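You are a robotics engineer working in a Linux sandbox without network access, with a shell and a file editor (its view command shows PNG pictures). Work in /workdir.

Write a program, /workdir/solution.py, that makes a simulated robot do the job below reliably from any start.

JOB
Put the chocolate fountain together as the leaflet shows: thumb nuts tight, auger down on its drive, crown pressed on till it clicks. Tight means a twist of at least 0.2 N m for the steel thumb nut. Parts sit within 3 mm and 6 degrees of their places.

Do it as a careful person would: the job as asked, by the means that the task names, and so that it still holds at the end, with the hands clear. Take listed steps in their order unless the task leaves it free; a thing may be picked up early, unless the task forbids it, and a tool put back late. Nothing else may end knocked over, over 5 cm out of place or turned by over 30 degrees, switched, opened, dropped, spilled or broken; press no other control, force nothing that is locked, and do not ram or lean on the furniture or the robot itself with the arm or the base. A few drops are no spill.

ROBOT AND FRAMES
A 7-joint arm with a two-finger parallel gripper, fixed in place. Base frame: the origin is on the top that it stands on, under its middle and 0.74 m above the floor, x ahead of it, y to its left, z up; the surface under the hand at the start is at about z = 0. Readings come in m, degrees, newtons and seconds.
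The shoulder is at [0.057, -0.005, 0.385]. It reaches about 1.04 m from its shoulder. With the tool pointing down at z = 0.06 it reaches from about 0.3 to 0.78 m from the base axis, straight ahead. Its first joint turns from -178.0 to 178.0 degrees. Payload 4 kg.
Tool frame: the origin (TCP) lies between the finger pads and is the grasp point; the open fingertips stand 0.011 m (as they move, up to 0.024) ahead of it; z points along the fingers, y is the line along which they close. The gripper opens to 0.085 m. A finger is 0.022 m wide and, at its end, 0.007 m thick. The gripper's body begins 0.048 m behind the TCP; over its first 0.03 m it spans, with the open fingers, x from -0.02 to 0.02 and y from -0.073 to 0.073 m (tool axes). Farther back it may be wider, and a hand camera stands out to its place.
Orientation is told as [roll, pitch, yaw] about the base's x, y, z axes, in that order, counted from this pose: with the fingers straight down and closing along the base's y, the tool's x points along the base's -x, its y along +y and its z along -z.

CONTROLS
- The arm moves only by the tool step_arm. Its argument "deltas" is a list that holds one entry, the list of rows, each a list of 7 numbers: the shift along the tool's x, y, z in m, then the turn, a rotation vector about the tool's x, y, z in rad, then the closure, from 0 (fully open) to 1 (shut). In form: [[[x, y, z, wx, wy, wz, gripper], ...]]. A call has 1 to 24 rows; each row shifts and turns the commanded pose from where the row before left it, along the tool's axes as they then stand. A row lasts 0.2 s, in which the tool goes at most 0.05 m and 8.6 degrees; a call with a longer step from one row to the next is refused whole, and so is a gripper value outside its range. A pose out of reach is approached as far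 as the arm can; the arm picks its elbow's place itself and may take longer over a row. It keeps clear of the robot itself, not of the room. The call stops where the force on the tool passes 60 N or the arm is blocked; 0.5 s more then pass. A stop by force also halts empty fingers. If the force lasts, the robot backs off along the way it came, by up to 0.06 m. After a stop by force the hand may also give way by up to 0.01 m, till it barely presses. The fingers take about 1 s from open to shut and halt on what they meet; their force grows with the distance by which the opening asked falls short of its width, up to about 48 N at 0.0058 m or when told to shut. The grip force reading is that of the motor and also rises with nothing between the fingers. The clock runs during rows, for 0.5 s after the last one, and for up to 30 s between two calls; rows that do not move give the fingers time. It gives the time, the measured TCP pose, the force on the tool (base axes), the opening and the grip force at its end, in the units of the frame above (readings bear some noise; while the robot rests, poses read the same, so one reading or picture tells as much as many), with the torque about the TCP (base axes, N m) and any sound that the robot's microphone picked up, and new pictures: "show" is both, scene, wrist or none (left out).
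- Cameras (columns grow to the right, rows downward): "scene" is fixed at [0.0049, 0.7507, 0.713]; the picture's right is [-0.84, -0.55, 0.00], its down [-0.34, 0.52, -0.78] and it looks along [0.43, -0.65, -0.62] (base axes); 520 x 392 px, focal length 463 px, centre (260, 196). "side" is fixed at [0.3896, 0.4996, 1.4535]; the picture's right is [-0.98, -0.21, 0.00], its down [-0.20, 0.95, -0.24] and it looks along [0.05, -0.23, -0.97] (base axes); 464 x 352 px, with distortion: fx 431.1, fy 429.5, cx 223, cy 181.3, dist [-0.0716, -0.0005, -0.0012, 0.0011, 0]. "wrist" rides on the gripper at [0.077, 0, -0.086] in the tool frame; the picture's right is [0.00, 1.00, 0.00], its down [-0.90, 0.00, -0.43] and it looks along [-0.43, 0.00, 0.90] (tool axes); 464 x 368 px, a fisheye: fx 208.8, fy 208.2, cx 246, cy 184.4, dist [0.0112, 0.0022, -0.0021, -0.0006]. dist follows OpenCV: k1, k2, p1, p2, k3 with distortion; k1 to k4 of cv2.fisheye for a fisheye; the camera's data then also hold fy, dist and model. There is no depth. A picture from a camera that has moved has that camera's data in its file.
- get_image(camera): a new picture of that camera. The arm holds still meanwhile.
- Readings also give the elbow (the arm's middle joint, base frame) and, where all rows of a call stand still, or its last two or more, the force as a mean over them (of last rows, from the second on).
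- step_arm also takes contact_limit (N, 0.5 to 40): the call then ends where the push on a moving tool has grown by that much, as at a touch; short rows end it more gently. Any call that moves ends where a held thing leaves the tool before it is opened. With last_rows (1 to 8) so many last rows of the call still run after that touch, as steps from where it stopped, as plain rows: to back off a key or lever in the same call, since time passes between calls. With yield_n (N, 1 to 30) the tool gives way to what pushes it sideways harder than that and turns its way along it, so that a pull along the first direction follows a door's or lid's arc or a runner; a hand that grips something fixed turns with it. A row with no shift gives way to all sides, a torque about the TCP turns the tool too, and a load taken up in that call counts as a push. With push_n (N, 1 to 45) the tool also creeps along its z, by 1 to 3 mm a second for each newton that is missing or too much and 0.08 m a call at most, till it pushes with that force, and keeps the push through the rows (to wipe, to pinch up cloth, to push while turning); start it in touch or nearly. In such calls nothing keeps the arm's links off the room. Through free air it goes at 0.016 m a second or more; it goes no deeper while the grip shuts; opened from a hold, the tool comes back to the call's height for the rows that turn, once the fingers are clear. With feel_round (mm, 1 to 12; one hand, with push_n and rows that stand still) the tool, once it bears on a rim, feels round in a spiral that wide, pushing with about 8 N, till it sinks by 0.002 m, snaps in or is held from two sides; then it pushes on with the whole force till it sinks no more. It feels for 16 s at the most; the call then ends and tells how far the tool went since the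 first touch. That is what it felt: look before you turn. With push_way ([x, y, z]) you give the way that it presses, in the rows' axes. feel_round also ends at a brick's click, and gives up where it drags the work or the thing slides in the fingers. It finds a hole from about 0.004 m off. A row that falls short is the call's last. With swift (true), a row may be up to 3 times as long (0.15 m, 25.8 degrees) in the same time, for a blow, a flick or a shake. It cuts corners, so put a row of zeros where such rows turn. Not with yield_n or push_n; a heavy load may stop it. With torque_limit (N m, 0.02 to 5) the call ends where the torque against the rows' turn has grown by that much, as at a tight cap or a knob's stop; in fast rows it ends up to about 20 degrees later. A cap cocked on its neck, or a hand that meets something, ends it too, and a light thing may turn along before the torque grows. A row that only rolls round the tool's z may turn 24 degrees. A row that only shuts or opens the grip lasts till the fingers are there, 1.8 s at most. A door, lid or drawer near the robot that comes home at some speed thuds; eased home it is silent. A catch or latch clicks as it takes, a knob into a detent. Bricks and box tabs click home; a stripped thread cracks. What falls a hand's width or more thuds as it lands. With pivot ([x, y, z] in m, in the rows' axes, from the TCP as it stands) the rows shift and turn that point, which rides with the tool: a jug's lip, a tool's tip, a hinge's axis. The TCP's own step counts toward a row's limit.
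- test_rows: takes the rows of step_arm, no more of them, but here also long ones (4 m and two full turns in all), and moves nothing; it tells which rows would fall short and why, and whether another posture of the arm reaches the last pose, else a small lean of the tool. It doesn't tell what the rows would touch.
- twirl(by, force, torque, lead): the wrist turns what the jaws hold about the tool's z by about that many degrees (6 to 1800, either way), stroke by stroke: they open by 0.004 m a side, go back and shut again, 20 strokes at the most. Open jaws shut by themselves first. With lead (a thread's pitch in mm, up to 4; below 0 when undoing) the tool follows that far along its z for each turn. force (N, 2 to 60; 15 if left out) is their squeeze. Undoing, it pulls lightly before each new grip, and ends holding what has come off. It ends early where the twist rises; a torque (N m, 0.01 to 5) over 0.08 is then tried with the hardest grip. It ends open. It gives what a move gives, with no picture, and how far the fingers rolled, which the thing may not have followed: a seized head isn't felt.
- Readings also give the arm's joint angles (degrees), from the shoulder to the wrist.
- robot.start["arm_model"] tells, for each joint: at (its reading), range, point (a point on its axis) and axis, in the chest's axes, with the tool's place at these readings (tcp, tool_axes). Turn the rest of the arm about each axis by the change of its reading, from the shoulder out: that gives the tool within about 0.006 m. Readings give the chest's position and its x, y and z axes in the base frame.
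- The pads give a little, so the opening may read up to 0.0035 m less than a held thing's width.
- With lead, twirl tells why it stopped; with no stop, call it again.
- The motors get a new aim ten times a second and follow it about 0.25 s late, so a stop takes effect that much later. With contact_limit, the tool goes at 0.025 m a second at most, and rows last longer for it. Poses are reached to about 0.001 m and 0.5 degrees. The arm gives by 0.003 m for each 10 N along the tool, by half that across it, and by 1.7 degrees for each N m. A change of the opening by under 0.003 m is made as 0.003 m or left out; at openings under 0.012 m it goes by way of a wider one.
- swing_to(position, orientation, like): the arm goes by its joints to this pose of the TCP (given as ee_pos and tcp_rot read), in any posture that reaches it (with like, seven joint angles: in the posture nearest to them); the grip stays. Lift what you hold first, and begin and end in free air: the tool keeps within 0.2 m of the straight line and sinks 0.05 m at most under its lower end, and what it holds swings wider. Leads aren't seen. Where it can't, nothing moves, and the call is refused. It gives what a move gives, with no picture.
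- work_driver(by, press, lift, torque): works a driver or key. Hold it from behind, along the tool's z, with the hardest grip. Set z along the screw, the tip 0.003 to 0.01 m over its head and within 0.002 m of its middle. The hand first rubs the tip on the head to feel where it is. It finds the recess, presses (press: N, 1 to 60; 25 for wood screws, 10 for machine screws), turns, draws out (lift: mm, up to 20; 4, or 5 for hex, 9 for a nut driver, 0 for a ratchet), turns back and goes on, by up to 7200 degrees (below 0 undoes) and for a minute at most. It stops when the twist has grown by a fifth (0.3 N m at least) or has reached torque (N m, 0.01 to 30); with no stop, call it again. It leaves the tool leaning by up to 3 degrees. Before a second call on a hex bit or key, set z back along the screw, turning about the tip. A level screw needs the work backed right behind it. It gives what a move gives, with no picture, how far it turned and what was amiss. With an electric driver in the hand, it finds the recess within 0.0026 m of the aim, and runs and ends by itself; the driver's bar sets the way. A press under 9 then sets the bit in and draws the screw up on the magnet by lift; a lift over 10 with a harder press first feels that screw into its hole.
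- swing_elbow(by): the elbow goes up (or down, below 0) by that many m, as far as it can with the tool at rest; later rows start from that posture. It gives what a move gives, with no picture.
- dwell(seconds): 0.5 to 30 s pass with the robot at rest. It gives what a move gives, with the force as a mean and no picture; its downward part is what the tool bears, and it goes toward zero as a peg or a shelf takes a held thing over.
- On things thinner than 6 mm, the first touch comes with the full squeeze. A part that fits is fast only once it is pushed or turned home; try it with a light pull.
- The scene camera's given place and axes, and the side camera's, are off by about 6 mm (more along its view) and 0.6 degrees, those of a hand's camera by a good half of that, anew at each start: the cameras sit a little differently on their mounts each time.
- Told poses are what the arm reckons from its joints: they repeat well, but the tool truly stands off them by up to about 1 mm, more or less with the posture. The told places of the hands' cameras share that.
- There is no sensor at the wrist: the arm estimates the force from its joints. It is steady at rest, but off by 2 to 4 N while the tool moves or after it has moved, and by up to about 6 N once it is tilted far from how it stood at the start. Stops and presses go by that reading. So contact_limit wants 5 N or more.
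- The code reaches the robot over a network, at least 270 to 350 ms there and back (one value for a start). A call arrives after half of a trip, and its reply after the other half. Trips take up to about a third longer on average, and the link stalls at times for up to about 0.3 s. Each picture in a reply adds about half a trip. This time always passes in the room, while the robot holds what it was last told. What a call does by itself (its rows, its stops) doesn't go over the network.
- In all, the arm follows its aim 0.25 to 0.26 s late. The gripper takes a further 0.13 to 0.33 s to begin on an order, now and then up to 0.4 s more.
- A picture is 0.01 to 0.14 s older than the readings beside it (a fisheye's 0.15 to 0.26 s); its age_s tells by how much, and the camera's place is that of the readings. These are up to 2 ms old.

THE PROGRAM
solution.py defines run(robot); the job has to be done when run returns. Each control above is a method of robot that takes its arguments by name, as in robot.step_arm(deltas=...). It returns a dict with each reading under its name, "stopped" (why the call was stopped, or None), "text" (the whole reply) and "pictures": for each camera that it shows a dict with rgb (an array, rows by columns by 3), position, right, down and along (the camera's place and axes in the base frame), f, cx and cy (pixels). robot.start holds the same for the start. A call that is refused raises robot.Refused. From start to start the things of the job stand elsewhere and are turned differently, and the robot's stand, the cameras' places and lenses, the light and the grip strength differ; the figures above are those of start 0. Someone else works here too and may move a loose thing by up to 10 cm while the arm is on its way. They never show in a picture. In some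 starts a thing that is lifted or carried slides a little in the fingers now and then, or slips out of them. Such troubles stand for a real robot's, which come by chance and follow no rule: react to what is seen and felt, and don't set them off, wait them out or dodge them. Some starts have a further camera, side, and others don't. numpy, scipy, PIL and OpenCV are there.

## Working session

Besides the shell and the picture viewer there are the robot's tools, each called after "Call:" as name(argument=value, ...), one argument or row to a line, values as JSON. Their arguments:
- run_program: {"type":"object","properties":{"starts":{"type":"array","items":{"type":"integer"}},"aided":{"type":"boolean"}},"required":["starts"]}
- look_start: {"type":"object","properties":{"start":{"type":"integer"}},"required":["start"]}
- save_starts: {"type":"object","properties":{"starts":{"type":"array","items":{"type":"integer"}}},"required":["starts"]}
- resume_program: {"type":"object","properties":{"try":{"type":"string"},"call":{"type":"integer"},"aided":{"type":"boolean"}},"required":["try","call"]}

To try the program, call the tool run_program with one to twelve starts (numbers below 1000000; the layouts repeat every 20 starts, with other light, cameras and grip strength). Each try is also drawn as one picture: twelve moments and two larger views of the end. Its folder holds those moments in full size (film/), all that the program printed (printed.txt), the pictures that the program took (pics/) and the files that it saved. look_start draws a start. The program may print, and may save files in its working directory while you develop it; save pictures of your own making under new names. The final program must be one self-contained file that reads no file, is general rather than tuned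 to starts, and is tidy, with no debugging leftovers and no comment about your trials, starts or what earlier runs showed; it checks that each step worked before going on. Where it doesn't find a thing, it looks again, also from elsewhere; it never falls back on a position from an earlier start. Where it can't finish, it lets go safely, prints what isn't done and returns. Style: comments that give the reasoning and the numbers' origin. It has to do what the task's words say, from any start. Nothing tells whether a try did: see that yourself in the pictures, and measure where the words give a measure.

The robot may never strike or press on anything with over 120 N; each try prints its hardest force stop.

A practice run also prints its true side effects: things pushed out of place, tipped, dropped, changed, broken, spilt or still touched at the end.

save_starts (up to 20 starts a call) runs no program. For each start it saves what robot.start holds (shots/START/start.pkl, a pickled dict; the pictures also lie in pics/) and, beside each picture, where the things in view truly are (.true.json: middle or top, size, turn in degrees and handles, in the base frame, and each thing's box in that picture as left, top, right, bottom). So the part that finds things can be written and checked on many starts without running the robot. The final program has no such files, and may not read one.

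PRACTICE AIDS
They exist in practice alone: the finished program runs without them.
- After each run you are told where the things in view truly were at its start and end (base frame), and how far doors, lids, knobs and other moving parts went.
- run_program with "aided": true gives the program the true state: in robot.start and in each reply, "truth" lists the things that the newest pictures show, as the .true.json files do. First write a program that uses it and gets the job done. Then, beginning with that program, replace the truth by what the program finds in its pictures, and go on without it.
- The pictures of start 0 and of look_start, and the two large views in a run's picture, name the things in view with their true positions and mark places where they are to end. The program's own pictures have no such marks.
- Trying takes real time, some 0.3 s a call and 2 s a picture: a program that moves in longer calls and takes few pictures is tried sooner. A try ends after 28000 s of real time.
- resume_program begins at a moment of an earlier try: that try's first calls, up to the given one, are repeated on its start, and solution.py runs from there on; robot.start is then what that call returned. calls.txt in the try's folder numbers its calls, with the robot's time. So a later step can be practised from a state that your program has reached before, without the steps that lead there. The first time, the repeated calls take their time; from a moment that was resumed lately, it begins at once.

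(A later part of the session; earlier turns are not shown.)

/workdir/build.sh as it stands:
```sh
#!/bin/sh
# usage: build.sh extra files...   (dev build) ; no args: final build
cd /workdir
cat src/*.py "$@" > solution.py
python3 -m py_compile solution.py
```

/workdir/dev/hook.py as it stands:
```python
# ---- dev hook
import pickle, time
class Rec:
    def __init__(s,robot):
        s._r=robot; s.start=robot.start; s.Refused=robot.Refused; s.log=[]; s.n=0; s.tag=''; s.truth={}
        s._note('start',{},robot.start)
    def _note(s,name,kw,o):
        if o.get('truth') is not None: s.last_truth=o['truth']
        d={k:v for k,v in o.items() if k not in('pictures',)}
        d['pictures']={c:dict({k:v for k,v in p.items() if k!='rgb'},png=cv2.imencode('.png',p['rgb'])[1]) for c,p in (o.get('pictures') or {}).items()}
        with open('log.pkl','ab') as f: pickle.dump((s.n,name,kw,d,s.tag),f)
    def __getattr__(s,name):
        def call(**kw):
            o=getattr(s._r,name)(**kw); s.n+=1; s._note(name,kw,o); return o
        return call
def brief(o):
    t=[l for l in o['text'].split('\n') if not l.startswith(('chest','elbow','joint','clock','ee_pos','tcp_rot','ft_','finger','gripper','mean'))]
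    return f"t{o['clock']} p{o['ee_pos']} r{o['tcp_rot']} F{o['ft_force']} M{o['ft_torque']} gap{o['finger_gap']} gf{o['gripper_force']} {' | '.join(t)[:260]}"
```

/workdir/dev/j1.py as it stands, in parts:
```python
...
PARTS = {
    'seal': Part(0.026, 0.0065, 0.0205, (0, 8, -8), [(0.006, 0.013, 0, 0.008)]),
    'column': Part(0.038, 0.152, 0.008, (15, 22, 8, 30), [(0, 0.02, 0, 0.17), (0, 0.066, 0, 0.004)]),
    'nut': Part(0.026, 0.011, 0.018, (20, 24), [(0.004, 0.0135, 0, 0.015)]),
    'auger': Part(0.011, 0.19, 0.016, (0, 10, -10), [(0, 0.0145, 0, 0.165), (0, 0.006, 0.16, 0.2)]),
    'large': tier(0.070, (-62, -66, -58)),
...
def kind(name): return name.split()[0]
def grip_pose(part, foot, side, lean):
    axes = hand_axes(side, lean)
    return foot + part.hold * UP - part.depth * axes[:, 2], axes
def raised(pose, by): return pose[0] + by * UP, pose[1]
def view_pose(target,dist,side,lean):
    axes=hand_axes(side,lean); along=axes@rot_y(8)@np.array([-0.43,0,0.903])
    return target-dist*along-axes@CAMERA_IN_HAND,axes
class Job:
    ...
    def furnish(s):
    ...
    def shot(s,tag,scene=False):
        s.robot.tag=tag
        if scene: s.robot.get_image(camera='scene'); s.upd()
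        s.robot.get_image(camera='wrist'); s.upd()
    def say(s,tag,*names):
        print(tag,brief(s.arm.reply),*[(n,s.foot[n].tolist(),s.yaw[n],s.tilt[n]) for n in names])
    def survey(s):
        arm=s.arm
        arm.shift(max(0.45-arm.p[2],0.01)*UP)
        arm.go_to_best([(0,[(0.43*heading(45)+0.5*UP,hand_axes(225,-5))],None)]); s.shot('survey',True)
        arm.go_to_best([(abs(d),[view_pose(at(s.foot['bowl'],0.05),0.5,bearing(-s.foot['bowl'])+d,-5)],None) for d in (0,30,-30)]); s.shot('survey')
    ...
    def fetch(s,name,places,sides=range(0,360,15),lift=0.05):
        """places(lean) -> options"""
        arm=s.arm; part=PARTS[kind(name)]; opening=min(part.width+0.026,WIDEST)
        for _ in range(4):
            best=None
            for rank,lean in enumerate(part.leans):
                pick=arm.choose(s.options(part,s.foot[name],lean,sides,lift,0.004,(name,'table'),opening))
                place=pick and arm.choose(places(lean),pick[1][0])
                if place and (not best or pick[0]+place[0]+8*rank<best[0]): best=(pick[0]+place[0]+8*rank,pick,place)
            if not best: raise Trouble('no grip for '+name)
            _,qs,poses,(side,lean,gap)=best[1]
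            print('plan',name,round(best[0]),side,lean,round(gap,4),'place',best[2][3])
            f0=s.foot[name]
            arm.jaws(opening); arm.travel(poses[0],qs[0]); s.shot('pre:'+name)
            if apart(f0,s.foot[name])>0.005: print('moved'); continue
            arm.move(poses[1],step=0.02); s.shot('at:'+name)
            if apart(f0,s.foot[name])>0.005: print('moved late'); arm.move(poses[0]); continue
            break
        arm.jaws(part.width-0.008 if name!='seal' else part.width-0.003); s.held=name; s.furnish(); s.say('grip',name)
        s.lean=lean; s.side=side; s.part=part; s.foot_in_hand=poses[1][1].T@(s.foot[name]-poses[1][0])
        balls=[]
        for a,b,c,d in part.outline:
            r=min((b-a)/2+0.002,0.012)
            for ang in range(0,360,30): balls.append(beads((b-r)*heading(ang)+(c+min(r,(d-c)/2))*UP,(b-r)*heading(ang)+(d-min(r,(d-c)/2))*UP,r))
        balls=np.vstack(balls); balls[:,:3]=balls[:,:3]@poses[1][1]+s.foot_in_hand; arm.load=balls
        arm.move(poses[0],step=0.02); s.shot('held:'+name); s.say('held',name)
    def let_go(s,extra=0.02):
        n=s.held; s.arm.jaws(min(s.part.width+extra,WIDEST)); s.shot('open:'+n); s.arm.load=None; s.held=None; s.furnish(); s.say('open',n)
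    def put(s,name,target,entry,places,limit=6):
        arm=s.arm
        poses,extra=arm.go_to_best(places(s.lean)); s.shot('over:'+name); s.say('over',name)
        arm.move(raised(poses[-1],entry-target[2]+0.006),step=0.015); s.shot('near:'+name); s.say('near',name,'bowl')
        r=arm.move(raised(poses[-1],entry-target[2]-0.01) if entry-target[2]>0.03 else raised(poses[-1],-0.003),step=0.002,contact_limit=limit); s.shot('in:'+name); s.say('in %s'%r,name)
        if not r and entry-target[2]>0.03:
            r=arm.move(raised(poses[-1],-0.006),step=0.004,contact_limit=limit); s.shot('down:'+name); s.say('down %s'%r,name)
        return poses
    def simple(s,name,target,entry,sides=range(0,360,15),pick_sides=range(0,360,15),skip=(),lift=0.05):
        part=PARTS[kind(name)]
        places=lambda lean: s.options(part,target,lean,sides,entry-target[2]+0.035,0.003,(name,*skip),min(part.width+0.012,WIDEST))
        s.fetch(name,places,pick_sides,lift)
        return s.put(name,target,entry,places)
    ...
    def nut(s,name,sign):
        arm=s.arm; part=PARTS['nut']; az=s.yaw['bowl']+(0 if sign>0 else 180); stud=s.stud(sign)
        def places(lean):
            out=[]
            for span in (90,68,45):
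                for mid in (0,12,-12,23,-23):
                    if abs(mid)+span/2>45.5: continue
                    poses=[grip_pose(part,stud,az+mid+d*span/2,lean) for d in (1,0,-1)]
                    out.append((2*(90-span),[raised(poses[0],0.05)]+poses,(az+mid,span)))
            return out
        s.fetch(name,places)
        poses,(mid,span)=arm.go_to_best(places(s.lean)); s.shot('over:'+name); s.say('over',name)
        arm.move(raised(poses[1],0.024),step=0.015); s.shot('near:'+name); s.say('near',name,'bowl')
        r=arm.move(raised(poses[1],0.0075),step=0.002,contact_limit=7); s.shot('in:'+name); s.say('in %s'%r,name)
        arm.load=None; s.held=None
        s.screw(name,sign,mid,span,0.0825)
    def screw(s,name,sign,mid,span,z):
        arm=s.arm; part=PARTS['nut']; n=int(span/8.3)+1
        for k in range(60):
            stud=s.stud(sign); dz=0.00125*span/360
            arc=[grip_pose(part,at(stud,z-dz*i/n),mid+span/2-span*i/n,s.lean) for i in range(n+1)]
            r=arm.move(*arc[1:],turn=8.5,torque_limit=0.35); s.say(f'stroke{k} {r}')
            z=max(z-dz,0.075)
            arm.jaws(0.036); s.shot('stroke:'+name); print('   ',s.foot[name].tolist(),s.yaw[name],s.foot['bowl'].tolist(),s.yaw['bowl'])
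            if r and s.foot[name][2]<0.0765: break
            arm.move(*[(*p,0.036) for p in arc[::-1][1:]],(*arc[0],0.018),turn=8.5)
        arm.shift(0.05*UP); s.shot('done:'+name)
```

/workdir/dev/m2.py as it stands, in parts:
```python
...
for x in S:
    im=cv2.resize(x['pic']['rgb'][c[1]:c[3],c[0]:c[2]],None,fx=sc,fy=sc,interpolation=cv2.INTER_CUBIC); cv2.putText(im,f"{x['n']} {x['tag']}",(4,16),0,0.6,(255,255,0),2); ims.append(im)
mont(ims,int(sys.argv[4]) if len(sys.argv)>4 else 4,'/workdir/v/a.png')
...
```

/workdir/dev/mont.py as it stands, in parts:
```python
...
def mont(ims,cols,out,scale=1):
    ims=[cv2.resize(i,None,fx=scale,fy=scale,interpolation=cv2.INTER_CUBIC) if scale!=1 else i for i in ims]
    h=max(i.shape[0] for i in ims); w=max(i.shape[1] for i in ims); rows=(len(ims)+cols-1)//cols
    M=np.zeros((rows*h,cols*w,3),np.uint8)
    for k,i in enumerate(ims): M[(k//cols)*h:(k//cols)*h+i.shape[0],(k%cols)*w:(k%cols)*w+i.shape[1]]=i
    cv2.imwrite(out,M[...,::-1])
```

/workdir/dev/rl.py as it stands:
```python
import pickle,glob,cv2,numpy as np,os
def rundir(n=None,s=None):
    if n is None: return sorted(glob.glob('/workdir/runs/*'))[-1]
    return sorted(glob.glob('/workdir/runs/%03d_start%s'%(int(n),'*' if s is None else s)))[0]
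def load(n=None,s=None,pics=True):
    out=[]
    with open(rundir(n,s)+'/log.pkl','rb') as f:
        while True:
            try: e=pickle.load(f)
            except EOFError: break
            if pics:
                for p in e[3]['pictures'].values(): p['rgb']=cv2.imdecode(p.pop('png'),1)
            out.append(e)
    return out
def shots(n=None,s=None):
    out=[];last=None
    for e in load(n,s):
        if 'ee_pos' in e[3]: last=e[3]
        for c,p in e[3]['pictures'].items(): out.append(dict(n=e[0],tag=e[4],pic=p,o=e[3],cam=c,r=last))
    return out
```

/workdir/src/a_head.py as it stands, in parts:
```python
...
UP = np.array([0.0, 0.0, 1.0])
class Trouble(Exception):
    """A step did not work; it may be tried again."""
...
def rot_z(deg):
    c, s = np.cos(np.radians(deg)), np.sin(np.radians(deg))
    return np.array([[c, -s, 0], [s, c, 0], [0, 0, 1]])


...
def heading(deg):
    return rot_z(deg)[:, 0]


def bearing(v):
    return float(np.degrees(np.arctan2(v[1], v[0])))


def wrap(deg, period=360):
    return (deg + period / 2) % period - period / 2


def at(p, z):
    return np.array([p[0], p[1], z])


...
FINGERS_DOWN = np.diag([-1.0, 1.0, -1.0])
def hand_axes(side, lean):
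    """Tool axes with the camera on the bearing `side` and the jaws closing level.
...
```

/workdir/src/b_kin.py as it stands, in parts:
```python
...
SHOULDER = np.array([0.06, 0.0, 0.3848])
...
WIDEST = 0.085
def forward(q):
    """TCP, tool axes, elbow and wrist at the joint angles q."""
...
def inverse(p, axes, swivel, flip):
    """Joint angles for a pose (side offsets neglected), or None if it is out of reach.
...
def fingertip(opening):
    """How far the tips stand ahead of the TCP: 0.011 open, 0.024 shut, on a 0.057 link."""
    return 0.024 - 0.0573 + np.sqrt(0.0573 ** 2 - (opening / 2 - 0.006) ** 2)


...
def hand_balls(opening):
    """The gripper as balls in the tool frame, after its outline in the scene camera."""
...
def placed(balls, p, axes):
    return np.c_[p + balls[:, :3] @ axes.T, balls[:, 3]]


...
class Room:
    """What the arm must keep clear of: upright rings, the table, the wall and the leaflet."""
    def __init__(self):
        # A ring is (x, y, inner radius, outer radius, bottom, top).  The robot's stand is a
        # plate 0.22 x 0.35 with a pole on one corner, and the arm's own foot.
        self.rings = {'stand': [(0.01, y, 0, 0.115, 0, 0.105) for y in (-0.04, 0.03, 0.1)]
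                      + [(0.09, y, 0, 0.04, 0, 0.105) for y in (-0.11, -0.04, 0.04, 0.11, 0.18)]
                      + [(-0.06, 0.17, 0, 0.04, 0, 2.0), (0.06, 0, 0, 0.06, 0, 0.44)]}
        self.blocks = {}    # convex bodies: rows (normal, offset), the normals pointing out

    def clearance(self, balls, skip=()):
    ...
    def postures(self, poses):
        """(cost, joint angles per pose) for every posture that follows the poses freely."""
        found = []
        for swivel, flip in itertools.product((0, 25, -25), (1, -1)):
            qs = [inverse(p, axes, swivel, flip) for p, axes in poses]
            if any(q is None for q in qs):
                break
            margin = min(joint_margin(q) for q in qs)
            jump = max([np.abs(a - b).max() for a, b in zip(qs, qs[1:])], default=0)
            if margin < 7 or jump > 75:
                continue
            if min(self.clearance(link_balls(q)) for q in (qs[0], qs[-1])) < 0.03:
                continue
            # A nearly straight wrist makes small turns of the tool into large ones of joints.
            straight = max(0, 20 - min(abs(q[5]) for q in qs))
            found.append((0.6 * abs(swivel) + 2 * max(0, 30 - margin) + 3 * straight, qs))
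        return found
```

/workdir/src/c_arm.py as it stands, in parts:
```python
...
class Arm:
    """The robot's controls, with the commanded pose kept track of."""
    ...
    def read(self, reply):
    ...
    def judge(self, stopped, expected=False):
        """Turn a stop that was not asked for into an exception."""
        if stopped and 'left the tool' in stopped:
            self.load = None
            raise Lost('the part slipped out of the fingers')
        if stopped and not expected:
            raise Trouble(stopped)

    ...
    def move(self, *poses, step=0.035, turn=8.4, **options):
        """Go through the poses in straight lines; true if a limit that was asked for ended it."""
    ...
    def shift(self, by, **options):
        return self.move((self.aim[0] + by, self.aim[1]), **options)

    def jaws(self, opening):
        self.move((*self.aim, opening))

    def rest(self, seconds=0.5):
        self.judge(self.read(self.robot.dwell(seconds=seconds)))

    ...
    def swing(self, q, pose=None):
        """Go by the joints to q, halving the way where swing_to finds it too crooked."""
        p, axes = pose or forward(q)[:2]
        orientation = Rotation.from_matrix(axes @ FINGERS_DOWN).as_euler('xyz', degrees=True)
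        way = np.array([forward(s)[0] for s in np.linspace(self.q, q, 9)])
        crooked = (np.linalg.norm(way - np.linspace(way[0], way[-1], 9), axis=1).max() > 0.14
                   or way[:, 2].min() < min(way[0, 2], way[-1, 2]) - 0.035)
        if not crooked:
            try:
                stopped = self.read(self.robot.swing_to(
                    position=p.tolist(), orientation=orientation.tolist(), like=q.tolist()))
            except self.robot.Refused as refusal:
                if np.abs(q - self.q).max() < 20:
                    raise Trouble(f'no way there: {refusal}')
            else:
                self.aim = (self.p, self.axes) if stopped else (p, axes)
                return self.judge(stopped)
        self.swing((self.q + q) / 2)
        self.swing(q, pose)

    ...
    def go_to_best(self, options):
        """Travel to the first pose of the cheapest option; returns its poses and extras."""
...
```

View /workdir/v/a.png

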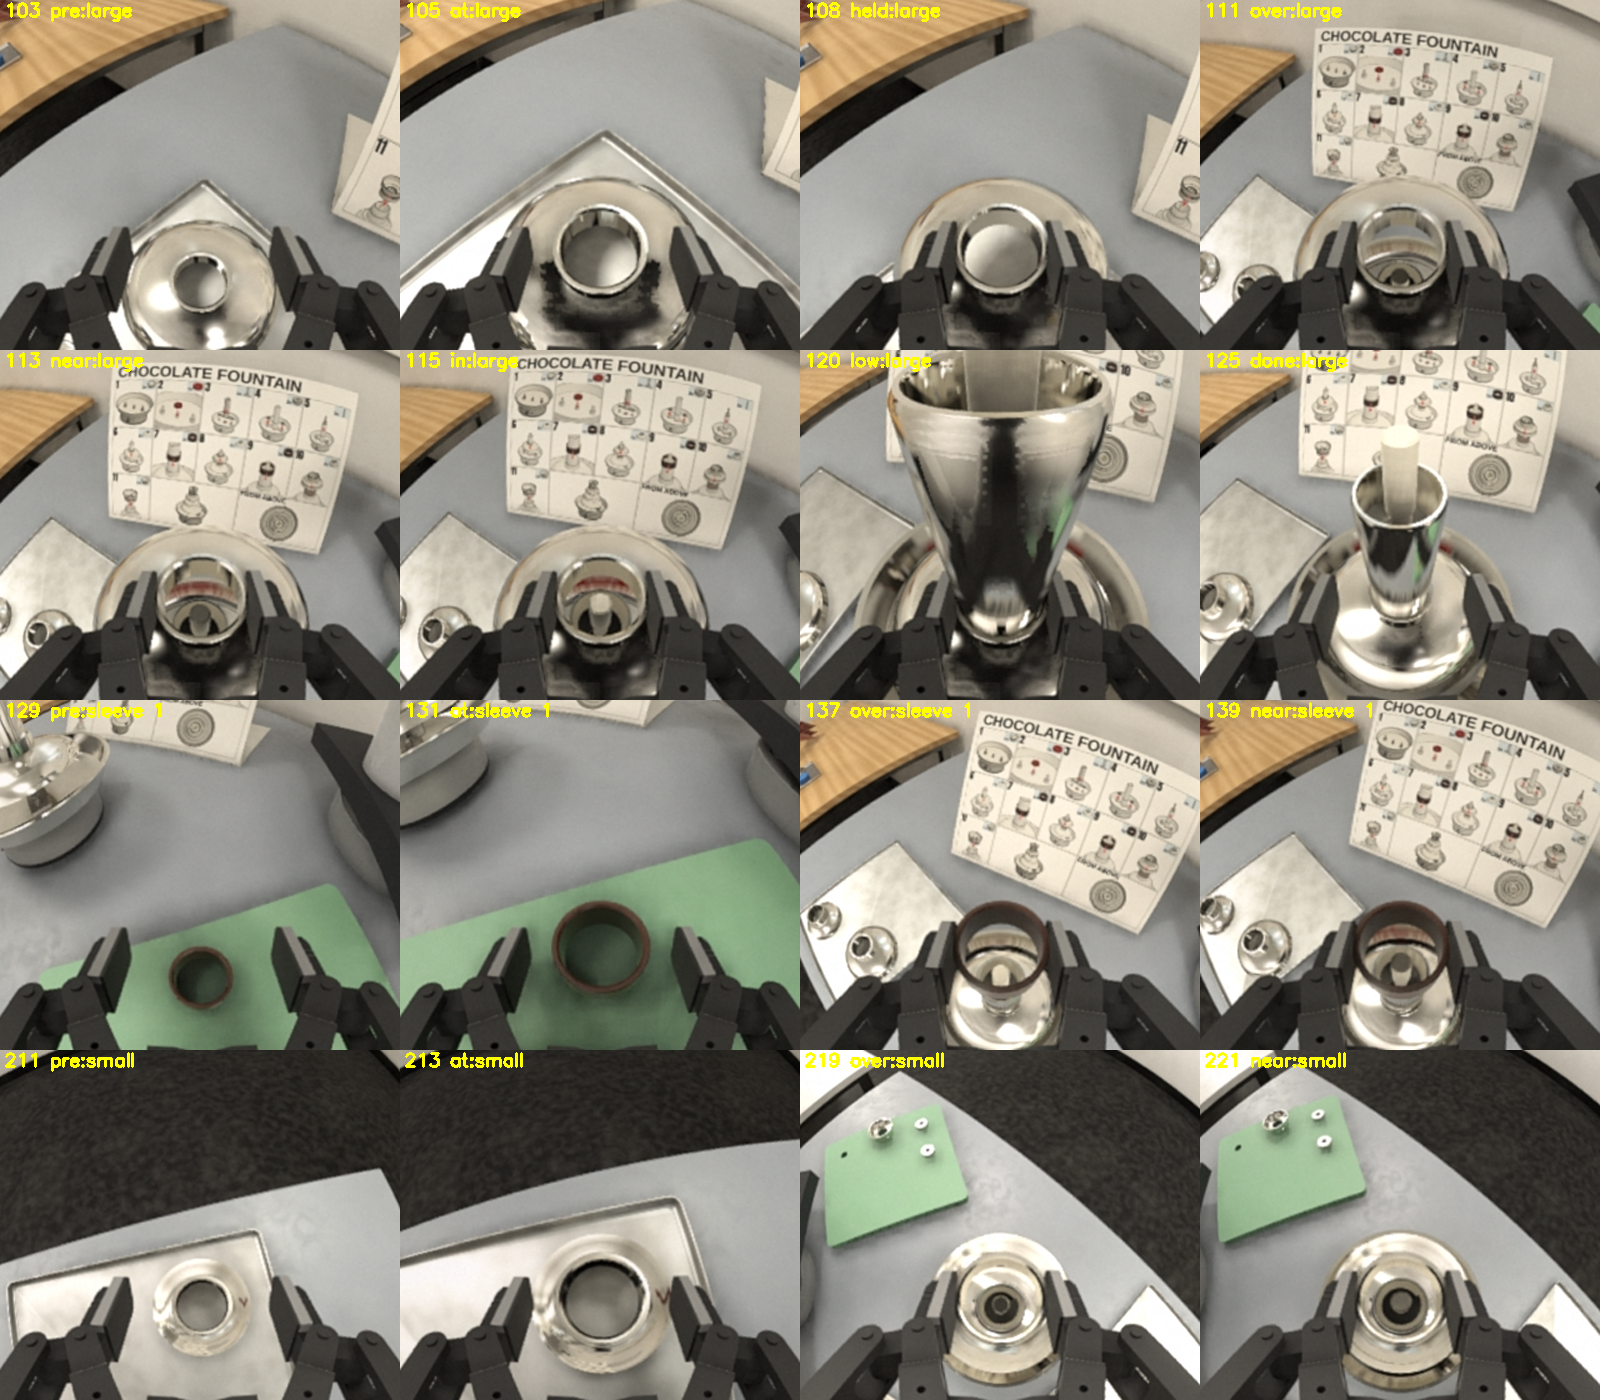

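```bash
cd /workdir
cat src/a_head.py src/b_kin.py src/c_arm.py dev/hook.py dev/j1.py > dev/cur.py
python3 - <<'E'
import sys; sys.path.insert(0,'/workdir/dev')
from rl import *
from cur import *
np.set_printoptions(precision=3,suppress=True)
for n,s in ((15,22),(10,32)):
  L=load(n,s,pics=False)
  for e in L[-5:]:
    if 'joint angles' in e[3]: print(e[0],e[1],e[2] if e[1]=='swing_to' else '',e[3]['ee_pos'],e[3]['joint angles'],e[3]['elbow'])
pose=grip_pose(PARTS['auger'],np.array([0.03,0.348,0.004+0.04]),30,10)
for sw in (0,25,-25):
  for f in (1,-1): print(sw,f,inverse(*pose,sw,f))
print([ (j['range']) for j in L[0][3]['arm_model']['joints']] if 'joints' in L[0][3]['arm_model'] else L[0][3]['arm_model'])
E
```

```text
52 step_arm  [0.3805, 0.1136, 0.2915] [8.8, 18.5, 0.4, 109.4, -13.6, 62.0, -44.8] [0.1929, 0.015, 0.784]
53 swing_to {'position': [0.24799677109788243, 0.2888886556471988, 0.28542854561633535], 'orientation': [0.08759748378338059, -12.458356370454409, 173.02850233839735], 'like': [47.99859277766262, 18.506120369237934, 0.3490252343877472, 110.11523668020911, -11.876458613241935, 59.28691189155077, -47.83455523223157]} [0.2476, 0.2884, 0.2857] [47.6, 18.5, -0.4, 110.0, -11.4, 59.4, -48.5] [0.1537, 0.0951, 0.784]
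54 swing_to {'position': [0.14558002888419436, 0.33668883192588195, 0.2827456743175499], 'orientation': [0.17415743505488376, -11.16741693970136, -168.53027348225393], 'like': [67.39859277766263, 18.506120369237934, -0.05097476561225284, 110.4152366802091, -10.776458613241935, 57.986911891550776, -49.684555232231574]} [0.1455, 0.337, 0.2829] [66.4, 18.6, -1.6, 110.2, -9.9, 58.0, -50.6] [0.1192, 0.121, 0.7841]
55 swing_to {'position': [0.08980022067761331, 0.34789395385092425, 0.281333254706421], 'orientation': [0.1833732943092234, -10.472120053752732, -159.2218866048359], 'like': [76.79859277766263, 18.556120369237938, -0.6509747656122529, 110.51523668020911, -10.026458613241935, 57.28691189155077, -50.73455523223157]} [0.0897, 0.3482, 0.2815] [76.1, 18.7, -1.6, 110.3, -9.6, 57.5, -51.2] [0.098, 0.1291, 0.783]
51 swing_to {'position': [0.1584379005646894, 0.30720265508161576, 0.26938713115633034], 'orientation': [-6.3611093629270335e-15, -15.000000000000009, -88.99999999999999], 'like': [75.74393801570591, 22.521911840632278, -0.06183238777558129, 108.23050395460656, 4.362292186211882, 63.811574275860174, 12.769738060051088]} [0.1586, 0.3076, 0.2695] [75.1, 22.6, -0.6, 108.1, 4.4, 63.9, 13.2] [0.1069, 0.1549, 0.773]
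52 step_arm  [0.158, 0.3065, 0.2389] [75.2, 25.5, -0.7, 110.7, 4.9, 58.4, 12.2] [0.1109, 0.1731, 0.765]
53 dwell  [0.1581, 0.3067, 0.2392] [75.2, 25.4, -0.7, 110.7, 4.9, 58.4, 12.2] [0.1109, 0.1731, 0.765]
55 swing_to {'position': [0.09732456320648517, 0.29804882841359037, 0.2471191045072192], 'orientation': [-0.03821829842147113, -14.198600655571484, -103.87005520685416], 'like': [81.07251341267343, 22.181705149907177, -0.3264260728832757, 114.14299194562244, -1.4217816367763954, 57.821071856575486, -4.358351199030505]} [0.0967, 0.298, 0.2466] [81.1, 22.2, -0.7, 114.2, -1.0, 57.7, -4.7] [0.09, 0.1559, 0.7751]
0 1 [ 87.117  21.478   0.    113.414 -10.803  51.078 -49.88 ]
0 -1 [ 87.117  21.478   0.    113.414 169.197 -51.078 130.12 ]
25 1 [ 50.226  29.433 -51.638 113.414  16.954  52.365 -79.698]
25 -1 [  50.226   29.433  -51.638  113.414 -163.046  -52.365  100.302]
-25 1 [124.007  29.433  51.638 113.414 -34.76   60.301 -23.783]
-25 -1 [124.007  29.433  51.638 113.414 145.24  -60.301 156.217]
{'at': [-17.54, 28.32, -48.14, 104.91, 24.72, 57.78, 139.2], 'range': [[-175.0, 175.0], [-126.0, 126.0], [-175.0, 175.0], [2.0, 145.0], [-175.0, 175.0], [-117.0, 117.0], [-175.0, 175.0]], 'point': [[0.06, 0.0, -0.1283], [0.0584, -0.0051, 0.0], [0.1516, -0.0413, 0.1852], [0.2441, -0.066, 0.3727], [0.3751, 0.0543, 0.2639], [0.443, 0.1129, 0.2075], [0.4431, 0.1131, 0.0401]], 'axis': [[0.0, 0.0, 1.0], [0.3014, 0.9535, 0.0], [-0.4524, 0.143, -0.8803], [-0.4241, 0.8338, 0.3534], [-0.6417, -0.552, 0.5325], [-0.6525, 0.7578, -0.0007], [-0.001, 0.0, 1.0]], 'slides': [False, False, False, False, False, False, False], 'tcp': [0.4432, 0.1131, -0.102], 'tool_axes': [[-1.0, 0.0013, -0.001], [0.0013, 1.0, 0.0], [0.001, 0.0, -1.0]]}
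```

View /workdir/runs/015_start22/film.png

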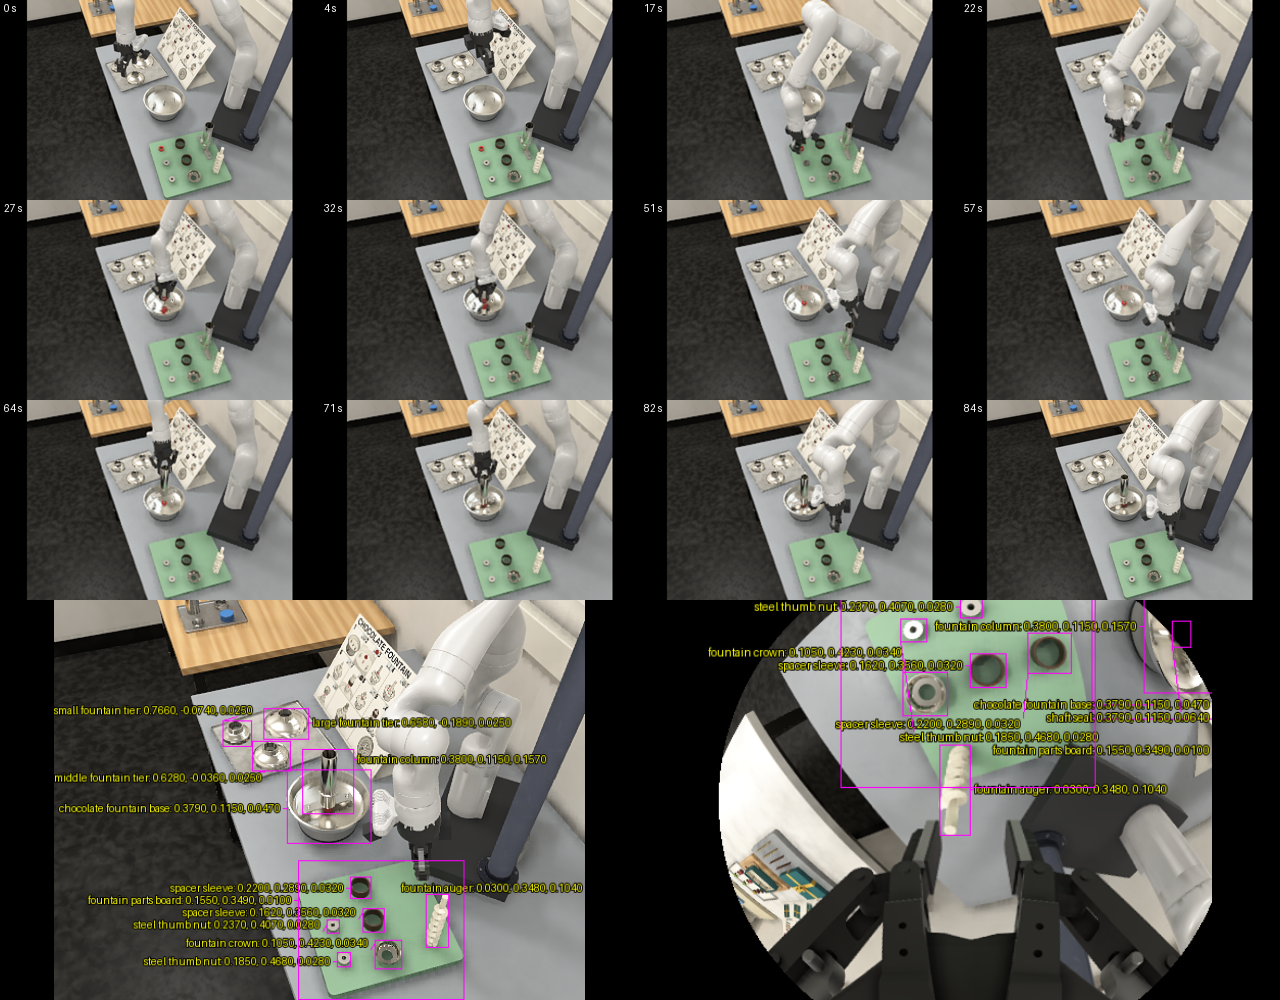

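```bash
cd /workdir && cat > dev/r.py <<'E'
def run(robot):
    robot=Rec(robot); room=Room(); arm=Arm(robot,room)
    for d in (5,10,15,25):
        R=rot_z(d); p=SHOULDER+R@(arm.p-SHOULDER); a=R@arm.axes
        rows,_=arm.rows([(p,a)],0.035,8.4)
        print(d,robot.test_rows(deltas=[rows])['text'])
    for d in (5,7,9,11,13):
        q=arm.q.copy(); q[0]=76+d; p,a=forward(q)[:2]
        try:
            arm.read(robot.swing_to(position=p.tolist(),orientation=Rotation.from_matrix(a @ FINGERS_DOWN).as_euler('xyz', degrees=True).tolist(),like=q.tolist())); print(q[0],arm.q,arm.reply['elbow'])
        except robot.Refused as e: print(q[0],e)
    arm.aim=(arm.p,arm.axes)
    for d in (5,5,5):
        R=rot_z(d); p=SHOULDER+R@(arm.p-SHOULDER); a=R@arm.axes
        rows,_=arm.rows([(p,a)],0.035,8.4); o=robot.step_arm(deltas=[rows],show='scene'); arm.read(o); arm.aim=(arm.p,arm.axes); print(arm.q,o['elbow'],o['stopped'],o['text'].split('\n')[13:])
E
./build.sh dev/hook.py dev/j1.py dev/r.py
```

```text
(no output)
```

Call:
resume_program(
  try="015_start22",
  call=55,
  aided=true,
)

```text
start 22: the program ran to its end; ended at 91 s after 12 calls; force stops 0; side effects: none; picture: runs/016_start22/film.png
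truly, at the start (base frame, m): chocolate fountain base middle [0.379, 0.115, 0.047], turned 46.0 degrees; shaft seal middle [0.289, 0.346, 0.024], turned 131.0 degrees; fountain column middle [0.112, 0.253, 0.105], turned 131.0 degrees; fountain auger middle [0.03, 0.348, 0.104], turned 131.0 degrees; large fountain tier middle [0.658, -0.189, 0.025], turned 142.0 degrees; spacer sleeve middle [0.22, 0.289, 0.032], turned 131.0 degrees; middle fountain tier middle [0.628, -0.036, 0.025], turned 142.0 degrees; spacer sleeve middle [0.162, 0.356, 0.032], turned 131.0 degrees; small fountain tier middle [0.766, -0.074, 0.025], turned 142.0 degrees; fountain crown middle [0.105, 0.423, 0.034], turned 131.0 degrees; steel thumb nut middle [0.237, 0.407, 0.028], turned 131.0 degrees; steel thumb nut middle [0.185, 0.468, 0.028], turned 131.0 degrees
truly, at the end (base frame, m): chocolate fountain base middle [0.379, 0.115, 0.047], turned 46.0 degrees; shaft seal middle [0.379, 0.115, 0.064], turned 86.0 degrees; fountain column middle [0.38, 0.115, 0.157], turned 46.0 degrees; fountain auger middle [0.03, 0.348, 0.104], turned 131.0 degrees; large fountain tier middle [0.658, -0.189, 0.025], turned 142.0 degrees; spacer sleeve middle [0.22, 0.289, 0.032], turned 131.0 degrees; middle fountain tier middle [0.628, -0.036, 0.025], turned 142.0 degrees; spacer sleeve middle [0.162, 0.356, 0.032], turned 131.0 degrees; small fountain tier middle [0.766, -0.074, 0.025], turned 142.0 degrees; fountain crown middle [0.105, 0.423, 0.034], turned 131.0 degrees; steel thumb nut middle [0.237, 0.407, 0.028], turned 131.0 degrees; steel thumb nut middle [0.185, 0.468, 0.028], turned 131.0 degrees; fountain parts board middle [0.155, 0.349, 0.01], turned 131.0 degrees
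5 every row is in reach
10 every row is in reach
15 every row is in reach
25 every row is in reach
81.0 [ 79.   18.8  -4.9 110.3  -8.4  57.1 -52.3] [0.0912, 0.1321, 0.783]
83.0 it found no way there; nothing moved
85.0 it found no way there; nothing moved
87.0 it found no way there; nothing moved
89.0 it found no way there; nothing moved
[ 82.2  19.   -7.1 110.2  -7.8  57.  -53.2] [0.0839, 0.1339, 0.7829] None []
[ 83.5  19.3 -12.  110.1  -5.8  56.8 -55.5] [0.0809, 0.136, 0.782] None []
[ 84.1  19.9 -17.8 110.   -3.5  56.6 -58.2] [0.0801, 0.14, 0.7811] None []
```

```bash
cd /workdir
python3 - <<'E'
import sys; sys.path.insert(0,'/workdir/dev')
from rl import *; from mont import mont
ims=[]
for n,tags in ((15,['pre:auger','at:auger','over:auger','near:auger','done:auger','pre:crown','at:crown','near:crown','done:crown']),(11,['pre:nut 1','at:nut 1','over:nut 1','near:nut 1','in:nut 1','stroke:nut 1'])):
    S=[x for x in shots(n,20) if x['cam']=='wrist']
    for t in tags:
        x=[x for x in S if x['tag']==t][-1]
        im=cv2.resize(x['pic']['rgb'][70:300,156:336],None,fx=2,fy=2,interpolation=cv2.INTER_CUBIC); cv2.putText(im,f"{x['n']} {x['tag']}",(4,16),0,0.6,(255,255,0),2); ims.append(im)
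mont(ims,5,'v/a.png')
E
```

```text
(no output)
```

View /workdir/v/a.png

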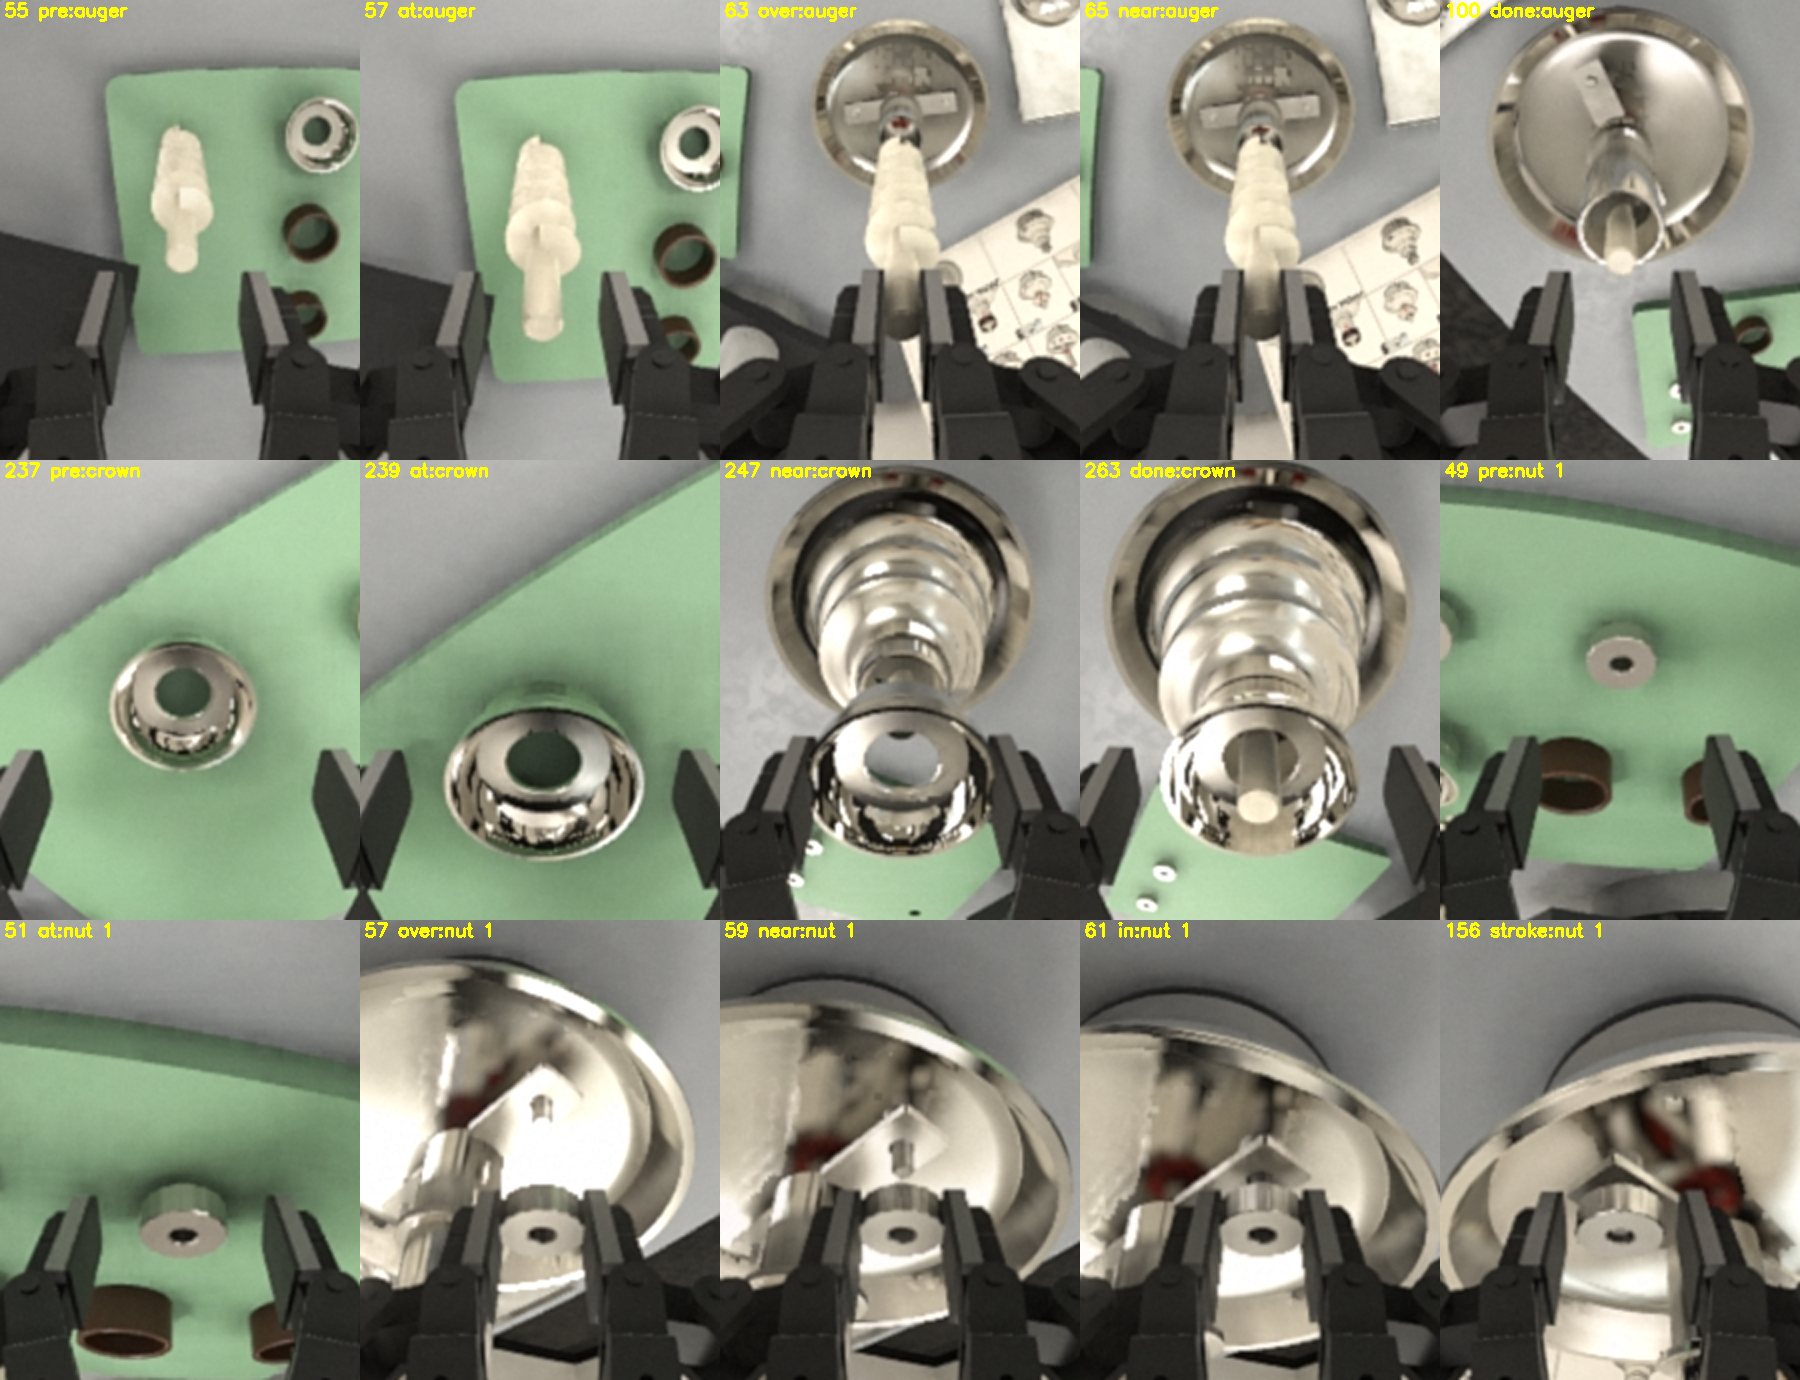

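```bash
cd /workdir && python3 - <<'E'
s=open('src/b_kin.py').read()
s=s.replace("""        # plate 0.22 x 0.35 with a pole on one corner, and the arm's own foot.""","""        # plate 0.22 x 0.35 with a pole on one corner, and the arm's own foot.  The pole counts
        # twice as thick as it is, since swing_to keeps the links that far from it.""")
s=s.replace("(-0.06, 0.17, 0, 0.04, 0, 2.0)","(-0.06, 0.17, 0, 0.068, 0, 2.0)")
s=s.replace("itertools.product((0, 25, -25), (1, -1))","itertools.product((0, 15, -15, 30, -30), (1, -1))")
open('src/b_kin.py','w').write(s)
s=open('src/c_arm.py').read()
s=s.replace("""            except self.robot.Refused as refusal:
                if np.abs(q - self.q).max() < 20:
                    raise Trouble(f'no way there: {refusal}')
""","""            except self.robot.Refused:
                if np.abs(q - self.q).max() < 20:   # plain rows pick the elbow's place freely
                    self.move((p, axes))
                    return
""")
s=s.replace("""                return self.judge(stopped)
""","""                self.judge(stopped)
                return
""")
open('src/c_arm.py','w').write(s)
s=open('dev/j1.py').read()
s=s.replace("(0, 10, -10), [(0, 0.0145","(0, 10, -10, 18, -18), [(0, 0.0145")
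a=s.index("    def put(s,name"); b=s.index("    def simple(")
s=s[:a]+'''    def probe(s,name,pose,rise,deep,limit=7):
        """pose: final pose; rise: entry height above it"""
        arm=s.arm; rng=np.random.default_rng(int(abs(arm.q).sum()*10))
        for off in (0.003,0.002,0.0012,0):
            a=rng.uniform(0,360); d=off*heading(a)
            arm.move((pose[0]+d+(rise+0.006)*UP,pose[1]),step=0.01); f=s.robot
            s.shot('near:'+name); e=(s.foot[name]-s.target)[:2]
            r=arm.move((pose[0]+d+(rise-deep)*UP,pose[1]),step=0.002,contact_limit=limit)
            sunk=pose[0][2]+rise-arm.p[2]; s.shot('in:'+name)
            print(f'PROBE {name} off {off*1000:.1f} dir {wrap(a-bearing(pose[1][:,1])):.0f} true {np.hypot(*e)*1000:.1f} stop {r} sunk {sunk*1000:.1f} of {deep*1000:.0f} z {s.foot[name][2]} tilt {s.tilt[name]} F {arm.force.tolist()}')
            if sunk>0.6*deep: break
            arm.move((pose[0]+d+(rise+0.006)*UP,pose[1]),step=0.01)
        arm.move((at(pose[0],arm.aim[0][2]),pose[1]))
    def put(s,name,target,entry,places,limit=6):
        arm=s.arm; s.target=target
        poses,extra=arm.go_to_best(places(s.lean)); s.shot('over:'+name)
        print('INHAND',name,np.round(1000*(s.foot[name]-arm.p-arm.axes@s.foot_in_hand),1).tolist(),s.tilt[name])
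        if name in ('crown',) or kind(name) in('large','middle','small','sleeve'): arm.move(raised(poses[-1],0.252-target[2]+0.02))
        s.probe(name,poses[-1],entry-target[2],0.006 if name in('seal','crown') else 0.012)
        r=arm.move(raised(poses[-1],-0.006),step=0.004,contact_limit=limit); s.shot('down:'+name); print('DOWN',name,r,round(1000*(arm.p[2]-poses[-1][0][2]),1),s.foot[name][2],s.tilt[name])
        return poses
'''+s[b:]
s=s.replace("entry-target[2]+0.035,0.003","(entry if entry<0.2 or name=='auger' else 0.275)-target[2]+0.03,0.003")
s=s.replace("""        arm.move(raised(poses[1],0.024),step=0.015); s.shot('near:'+name); s.say('near',name,'bowl')
        r=arm.move(raised(poses[1],0.0075),step=0.002,contact_limit=7); s.shot('in:'+name); s.say('in %s'%r,name)
""","""        print('INHAND',name,np.round(1000*(s.foot[name]-arm.p-arm.axes@s.foot_in_hand),1).tolist(),s.tilt[name])
        s.target=stud; s.probe(name,poses[1],0.018,0.0105)
""")
s=s.replace("for k in range(60):","for k in range(3):").replace("; s.say(f'stroke{k} {r}')","").replace("print('   ',s.foot[name].tolist(),s.yaw[name],s.foot['bowl'].tolist(),s.yaw['bowl'])","print('STROKE',r,s.foot[name].tolist(),s.yaw[name],s.tilt[name])")
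s=s.replace("if r and s.foot[name][2]<0.0765: break","if k==2: break")
s=s.replace("s.furnish(); s.say('grip',name)","s.furnish(); print('GRIP',name,arm.gap,arm.reply['gripper_force'])").replace("; s.say('held',name)","").replace("; s.say('open',n)","")
s=s.replace("arm.jaws(part.width-0.008 if name!='seal' else part.width-0.003)","arm.jaws(max(part.width-0.012,0))")
s=s.replace("print('moved'); continue","print('MOVED',name,f0,s.foot[name],s.yaw[name]); continue").replace("print('moved late');","print('MOVED late',name,f0,s.foot[name]);")
open('dev/j1.py','w').write(s)
E
cat > dev/r.py <<'E'
def run(robot):
    robot=Rec(robot); j=Job(robot); arm=j.arm; room=j.room
    j.survey()
    def look(tag,target,dist,sides,leans):
        hb=hand_balls(0.085); opts=[]
        for s in sides:
            for l in leans:
                pose=view_pose(target,dist,s,l)
                if room.clearance(placed(hb,*pose))>0.025: opts.append((abs(l-leans[0])+0.5*abs(wrap(s-sides[0])),[pose],None))
        try: arm.go_to_best(opts); j.shot(tag)
        except Trouble as e: print(tag,e)
    al=lambda s:[s+d for d in (0,15,-15,30,-30)]
    look('tray',at(j.foot['tray'],0.02),0.4,al(bearing(-j.foot['tray'])),(0,10,20))
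    look('bowl',at(j.foot['bowl'],0.075),0.2,al(bearing(-j.foot['bowl'])),(-10,0,10))
    look('board',at(j.foot['board'],0.02),0.4,al(bearing(-j.foot['board'])),(-10,0,10))
    N=(j.foot['nut 1']+j.foot['seal']+j.foot['sleeve 2'])/3
    for s,l,d in ((0,0,0.2),(70,15,0.2),(140,-15,0.2),(210,10,0.2)):
        look('cal',at(N,0.03),d,al(bearing(-N)+s),(l,l+10,l-10,l-20))
    def press(n,rows=8,**kw):
        c=round(float(1-arm.opening/WIDEST),4)
        r=arm.read(robot.step_arm(deltas=[[[0,0,0,0,0,0,c]]*rows],push_n=n,push_way=(arm.axes.T@-UP).tolist(),**kw)); arm.aim=(arm.p,arm.axes)
        return r,[l for l in arm.reply['text'].split('\n') if 'heard' in l]
    B=lambda z: at(j.foot['bowl'],z)
    def finish(n,back=0):
        j.let_go(); 
        if back: arm.shift(-back*arm.axes[:,2])
        arm.shift(0.04*UP); j.shot('done:'+n); print('DONE',n,j.foot[n].tolist(),j.yaw[n],j.tilt[n],j.foot['bowl'].tolist(),j.yaw['bowl'])
    def seal():
        j.simple('seal',B(0.06),0.08,skip=('bowl',))
        for f in (10,16,22,28):
            r=press(f); j.shot('press:seal'); print('PRESS seal',f,r,arm.p[2],arm.force.tolist(),j.foot['seal'][2],j.tilt['seal'])
            if j.foot['seal'][2]<0.0605: break
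        finish('seal')
    def column():
        y=j.yaw['column']; b=j.yaw['bowl']
        j.simple('column',B(0.072),0.093,sides=(b+90,b-90),pick_sides=(y+90,y-90)); finish('column')
        look('top',B(0.1),0.27,al(b+90),(-10,0,10,-20))
    def auger():
        poses=j.simple('auger',B(0.068),0.242,lift=0.04,skip=('column',))
        if j.foot['auger'][2]>0.07:
            p,a=arm.aim; c=B(0); p=p-0.002*UP
            sg=1 if (arm.q[6]>0) else -1
            arm.move(*[(c+rot_z(sg*k)@(p-c),rot_z(sg*k)@a) for k in range(0,96,4)]); j.shot('spin:auger'); print('SPIN',arm.p[2],arm.force.tolist(),j.foot['auger'][2],j.yaw['auger'])
            arm.shift(-0.015*UP,step=0.002,contact_limit=6); j.shot('spin:auger'); print('SPIN',arm.p[2],arm.force.tolist(),j.foot['auger'][2],j.yaw['auger'])
        finish('auger')
    def ring(n,z):
        j.simple(n,at(j.foot['column'],z),0.242-(0.021 if kind(n)!='sleeve' else 0),lift=0.07); finish(n,0.03)
    def crown():
        j.simple('crown',at(j.foot['column'],0.232),0.242,skip=('column','auger')); finish('crown')
        arm.jaws(0.048); a=hand_axes(j.side,0) if 0 else hand_axes(bearing(arm.axes[:,0]),0)
        arm.move((at(j.foot['crown'],0.261+0.006+fingertip(0.048)),a)); arm.shift(-0.01*UP,step=0.002,contact_limit=6); z=arm.p[2]
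        for f in (8,12,16,20,25,30,36,42):
            r=press(f); j.shot('press:crown'); print('PRESS crown',f,r,round(arm.p[2]-z,4),arm.force.tolist(),arm.gap,j.foot['crown'][2],j.tilt['crown'])
            if r[1]: break
        arm.shift(0.05*UP); j.shot('done:crown')
    steps=[('seal',seal),('column',column),('nut 1',lambda:j.nut('nut 1',1)),('nut 2',lambda:j.nut('nut 2',-1)),('auger',auger),('large',lambda:ring('large',0.1)),('sleeve 1',lambda:ring('sleeve 1',0.142)),('middle',lambda:ring('middle',0.143)),('sleeve 2',lambda:ring('sleeve 2',0.185)),('small',lambda:ring('small',0.186)),('crown',crown)]
    for n,f in steps:
        for k in range(3):
            try: f(); break
            except Trouble as e:
                print('TROUBLE',n,type(e).__name__,e,'call',robot.n,robot.tag,arm.p.tolist(),arm.gap)
                if not isinstance(e,Lost): arm.jaws(0.085)
                arm.aim=(arm.p,arm.axes); arm.rest(2); j.shot('lost:'+n,True); j.held=None; arm.load=None; j.furnish()
                print('   LIES',j.foot[n].tolist(),j.yaw[n],j.tilt[n]); arm.shift(0.05*UP)
                if j.tilt[n]>8 or not isinstance(e,Lost): break
    print('x'*2500)
E
./build.sh dev/hook.py dev/j1.py dev/r.py
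```

```text
(no output)
```

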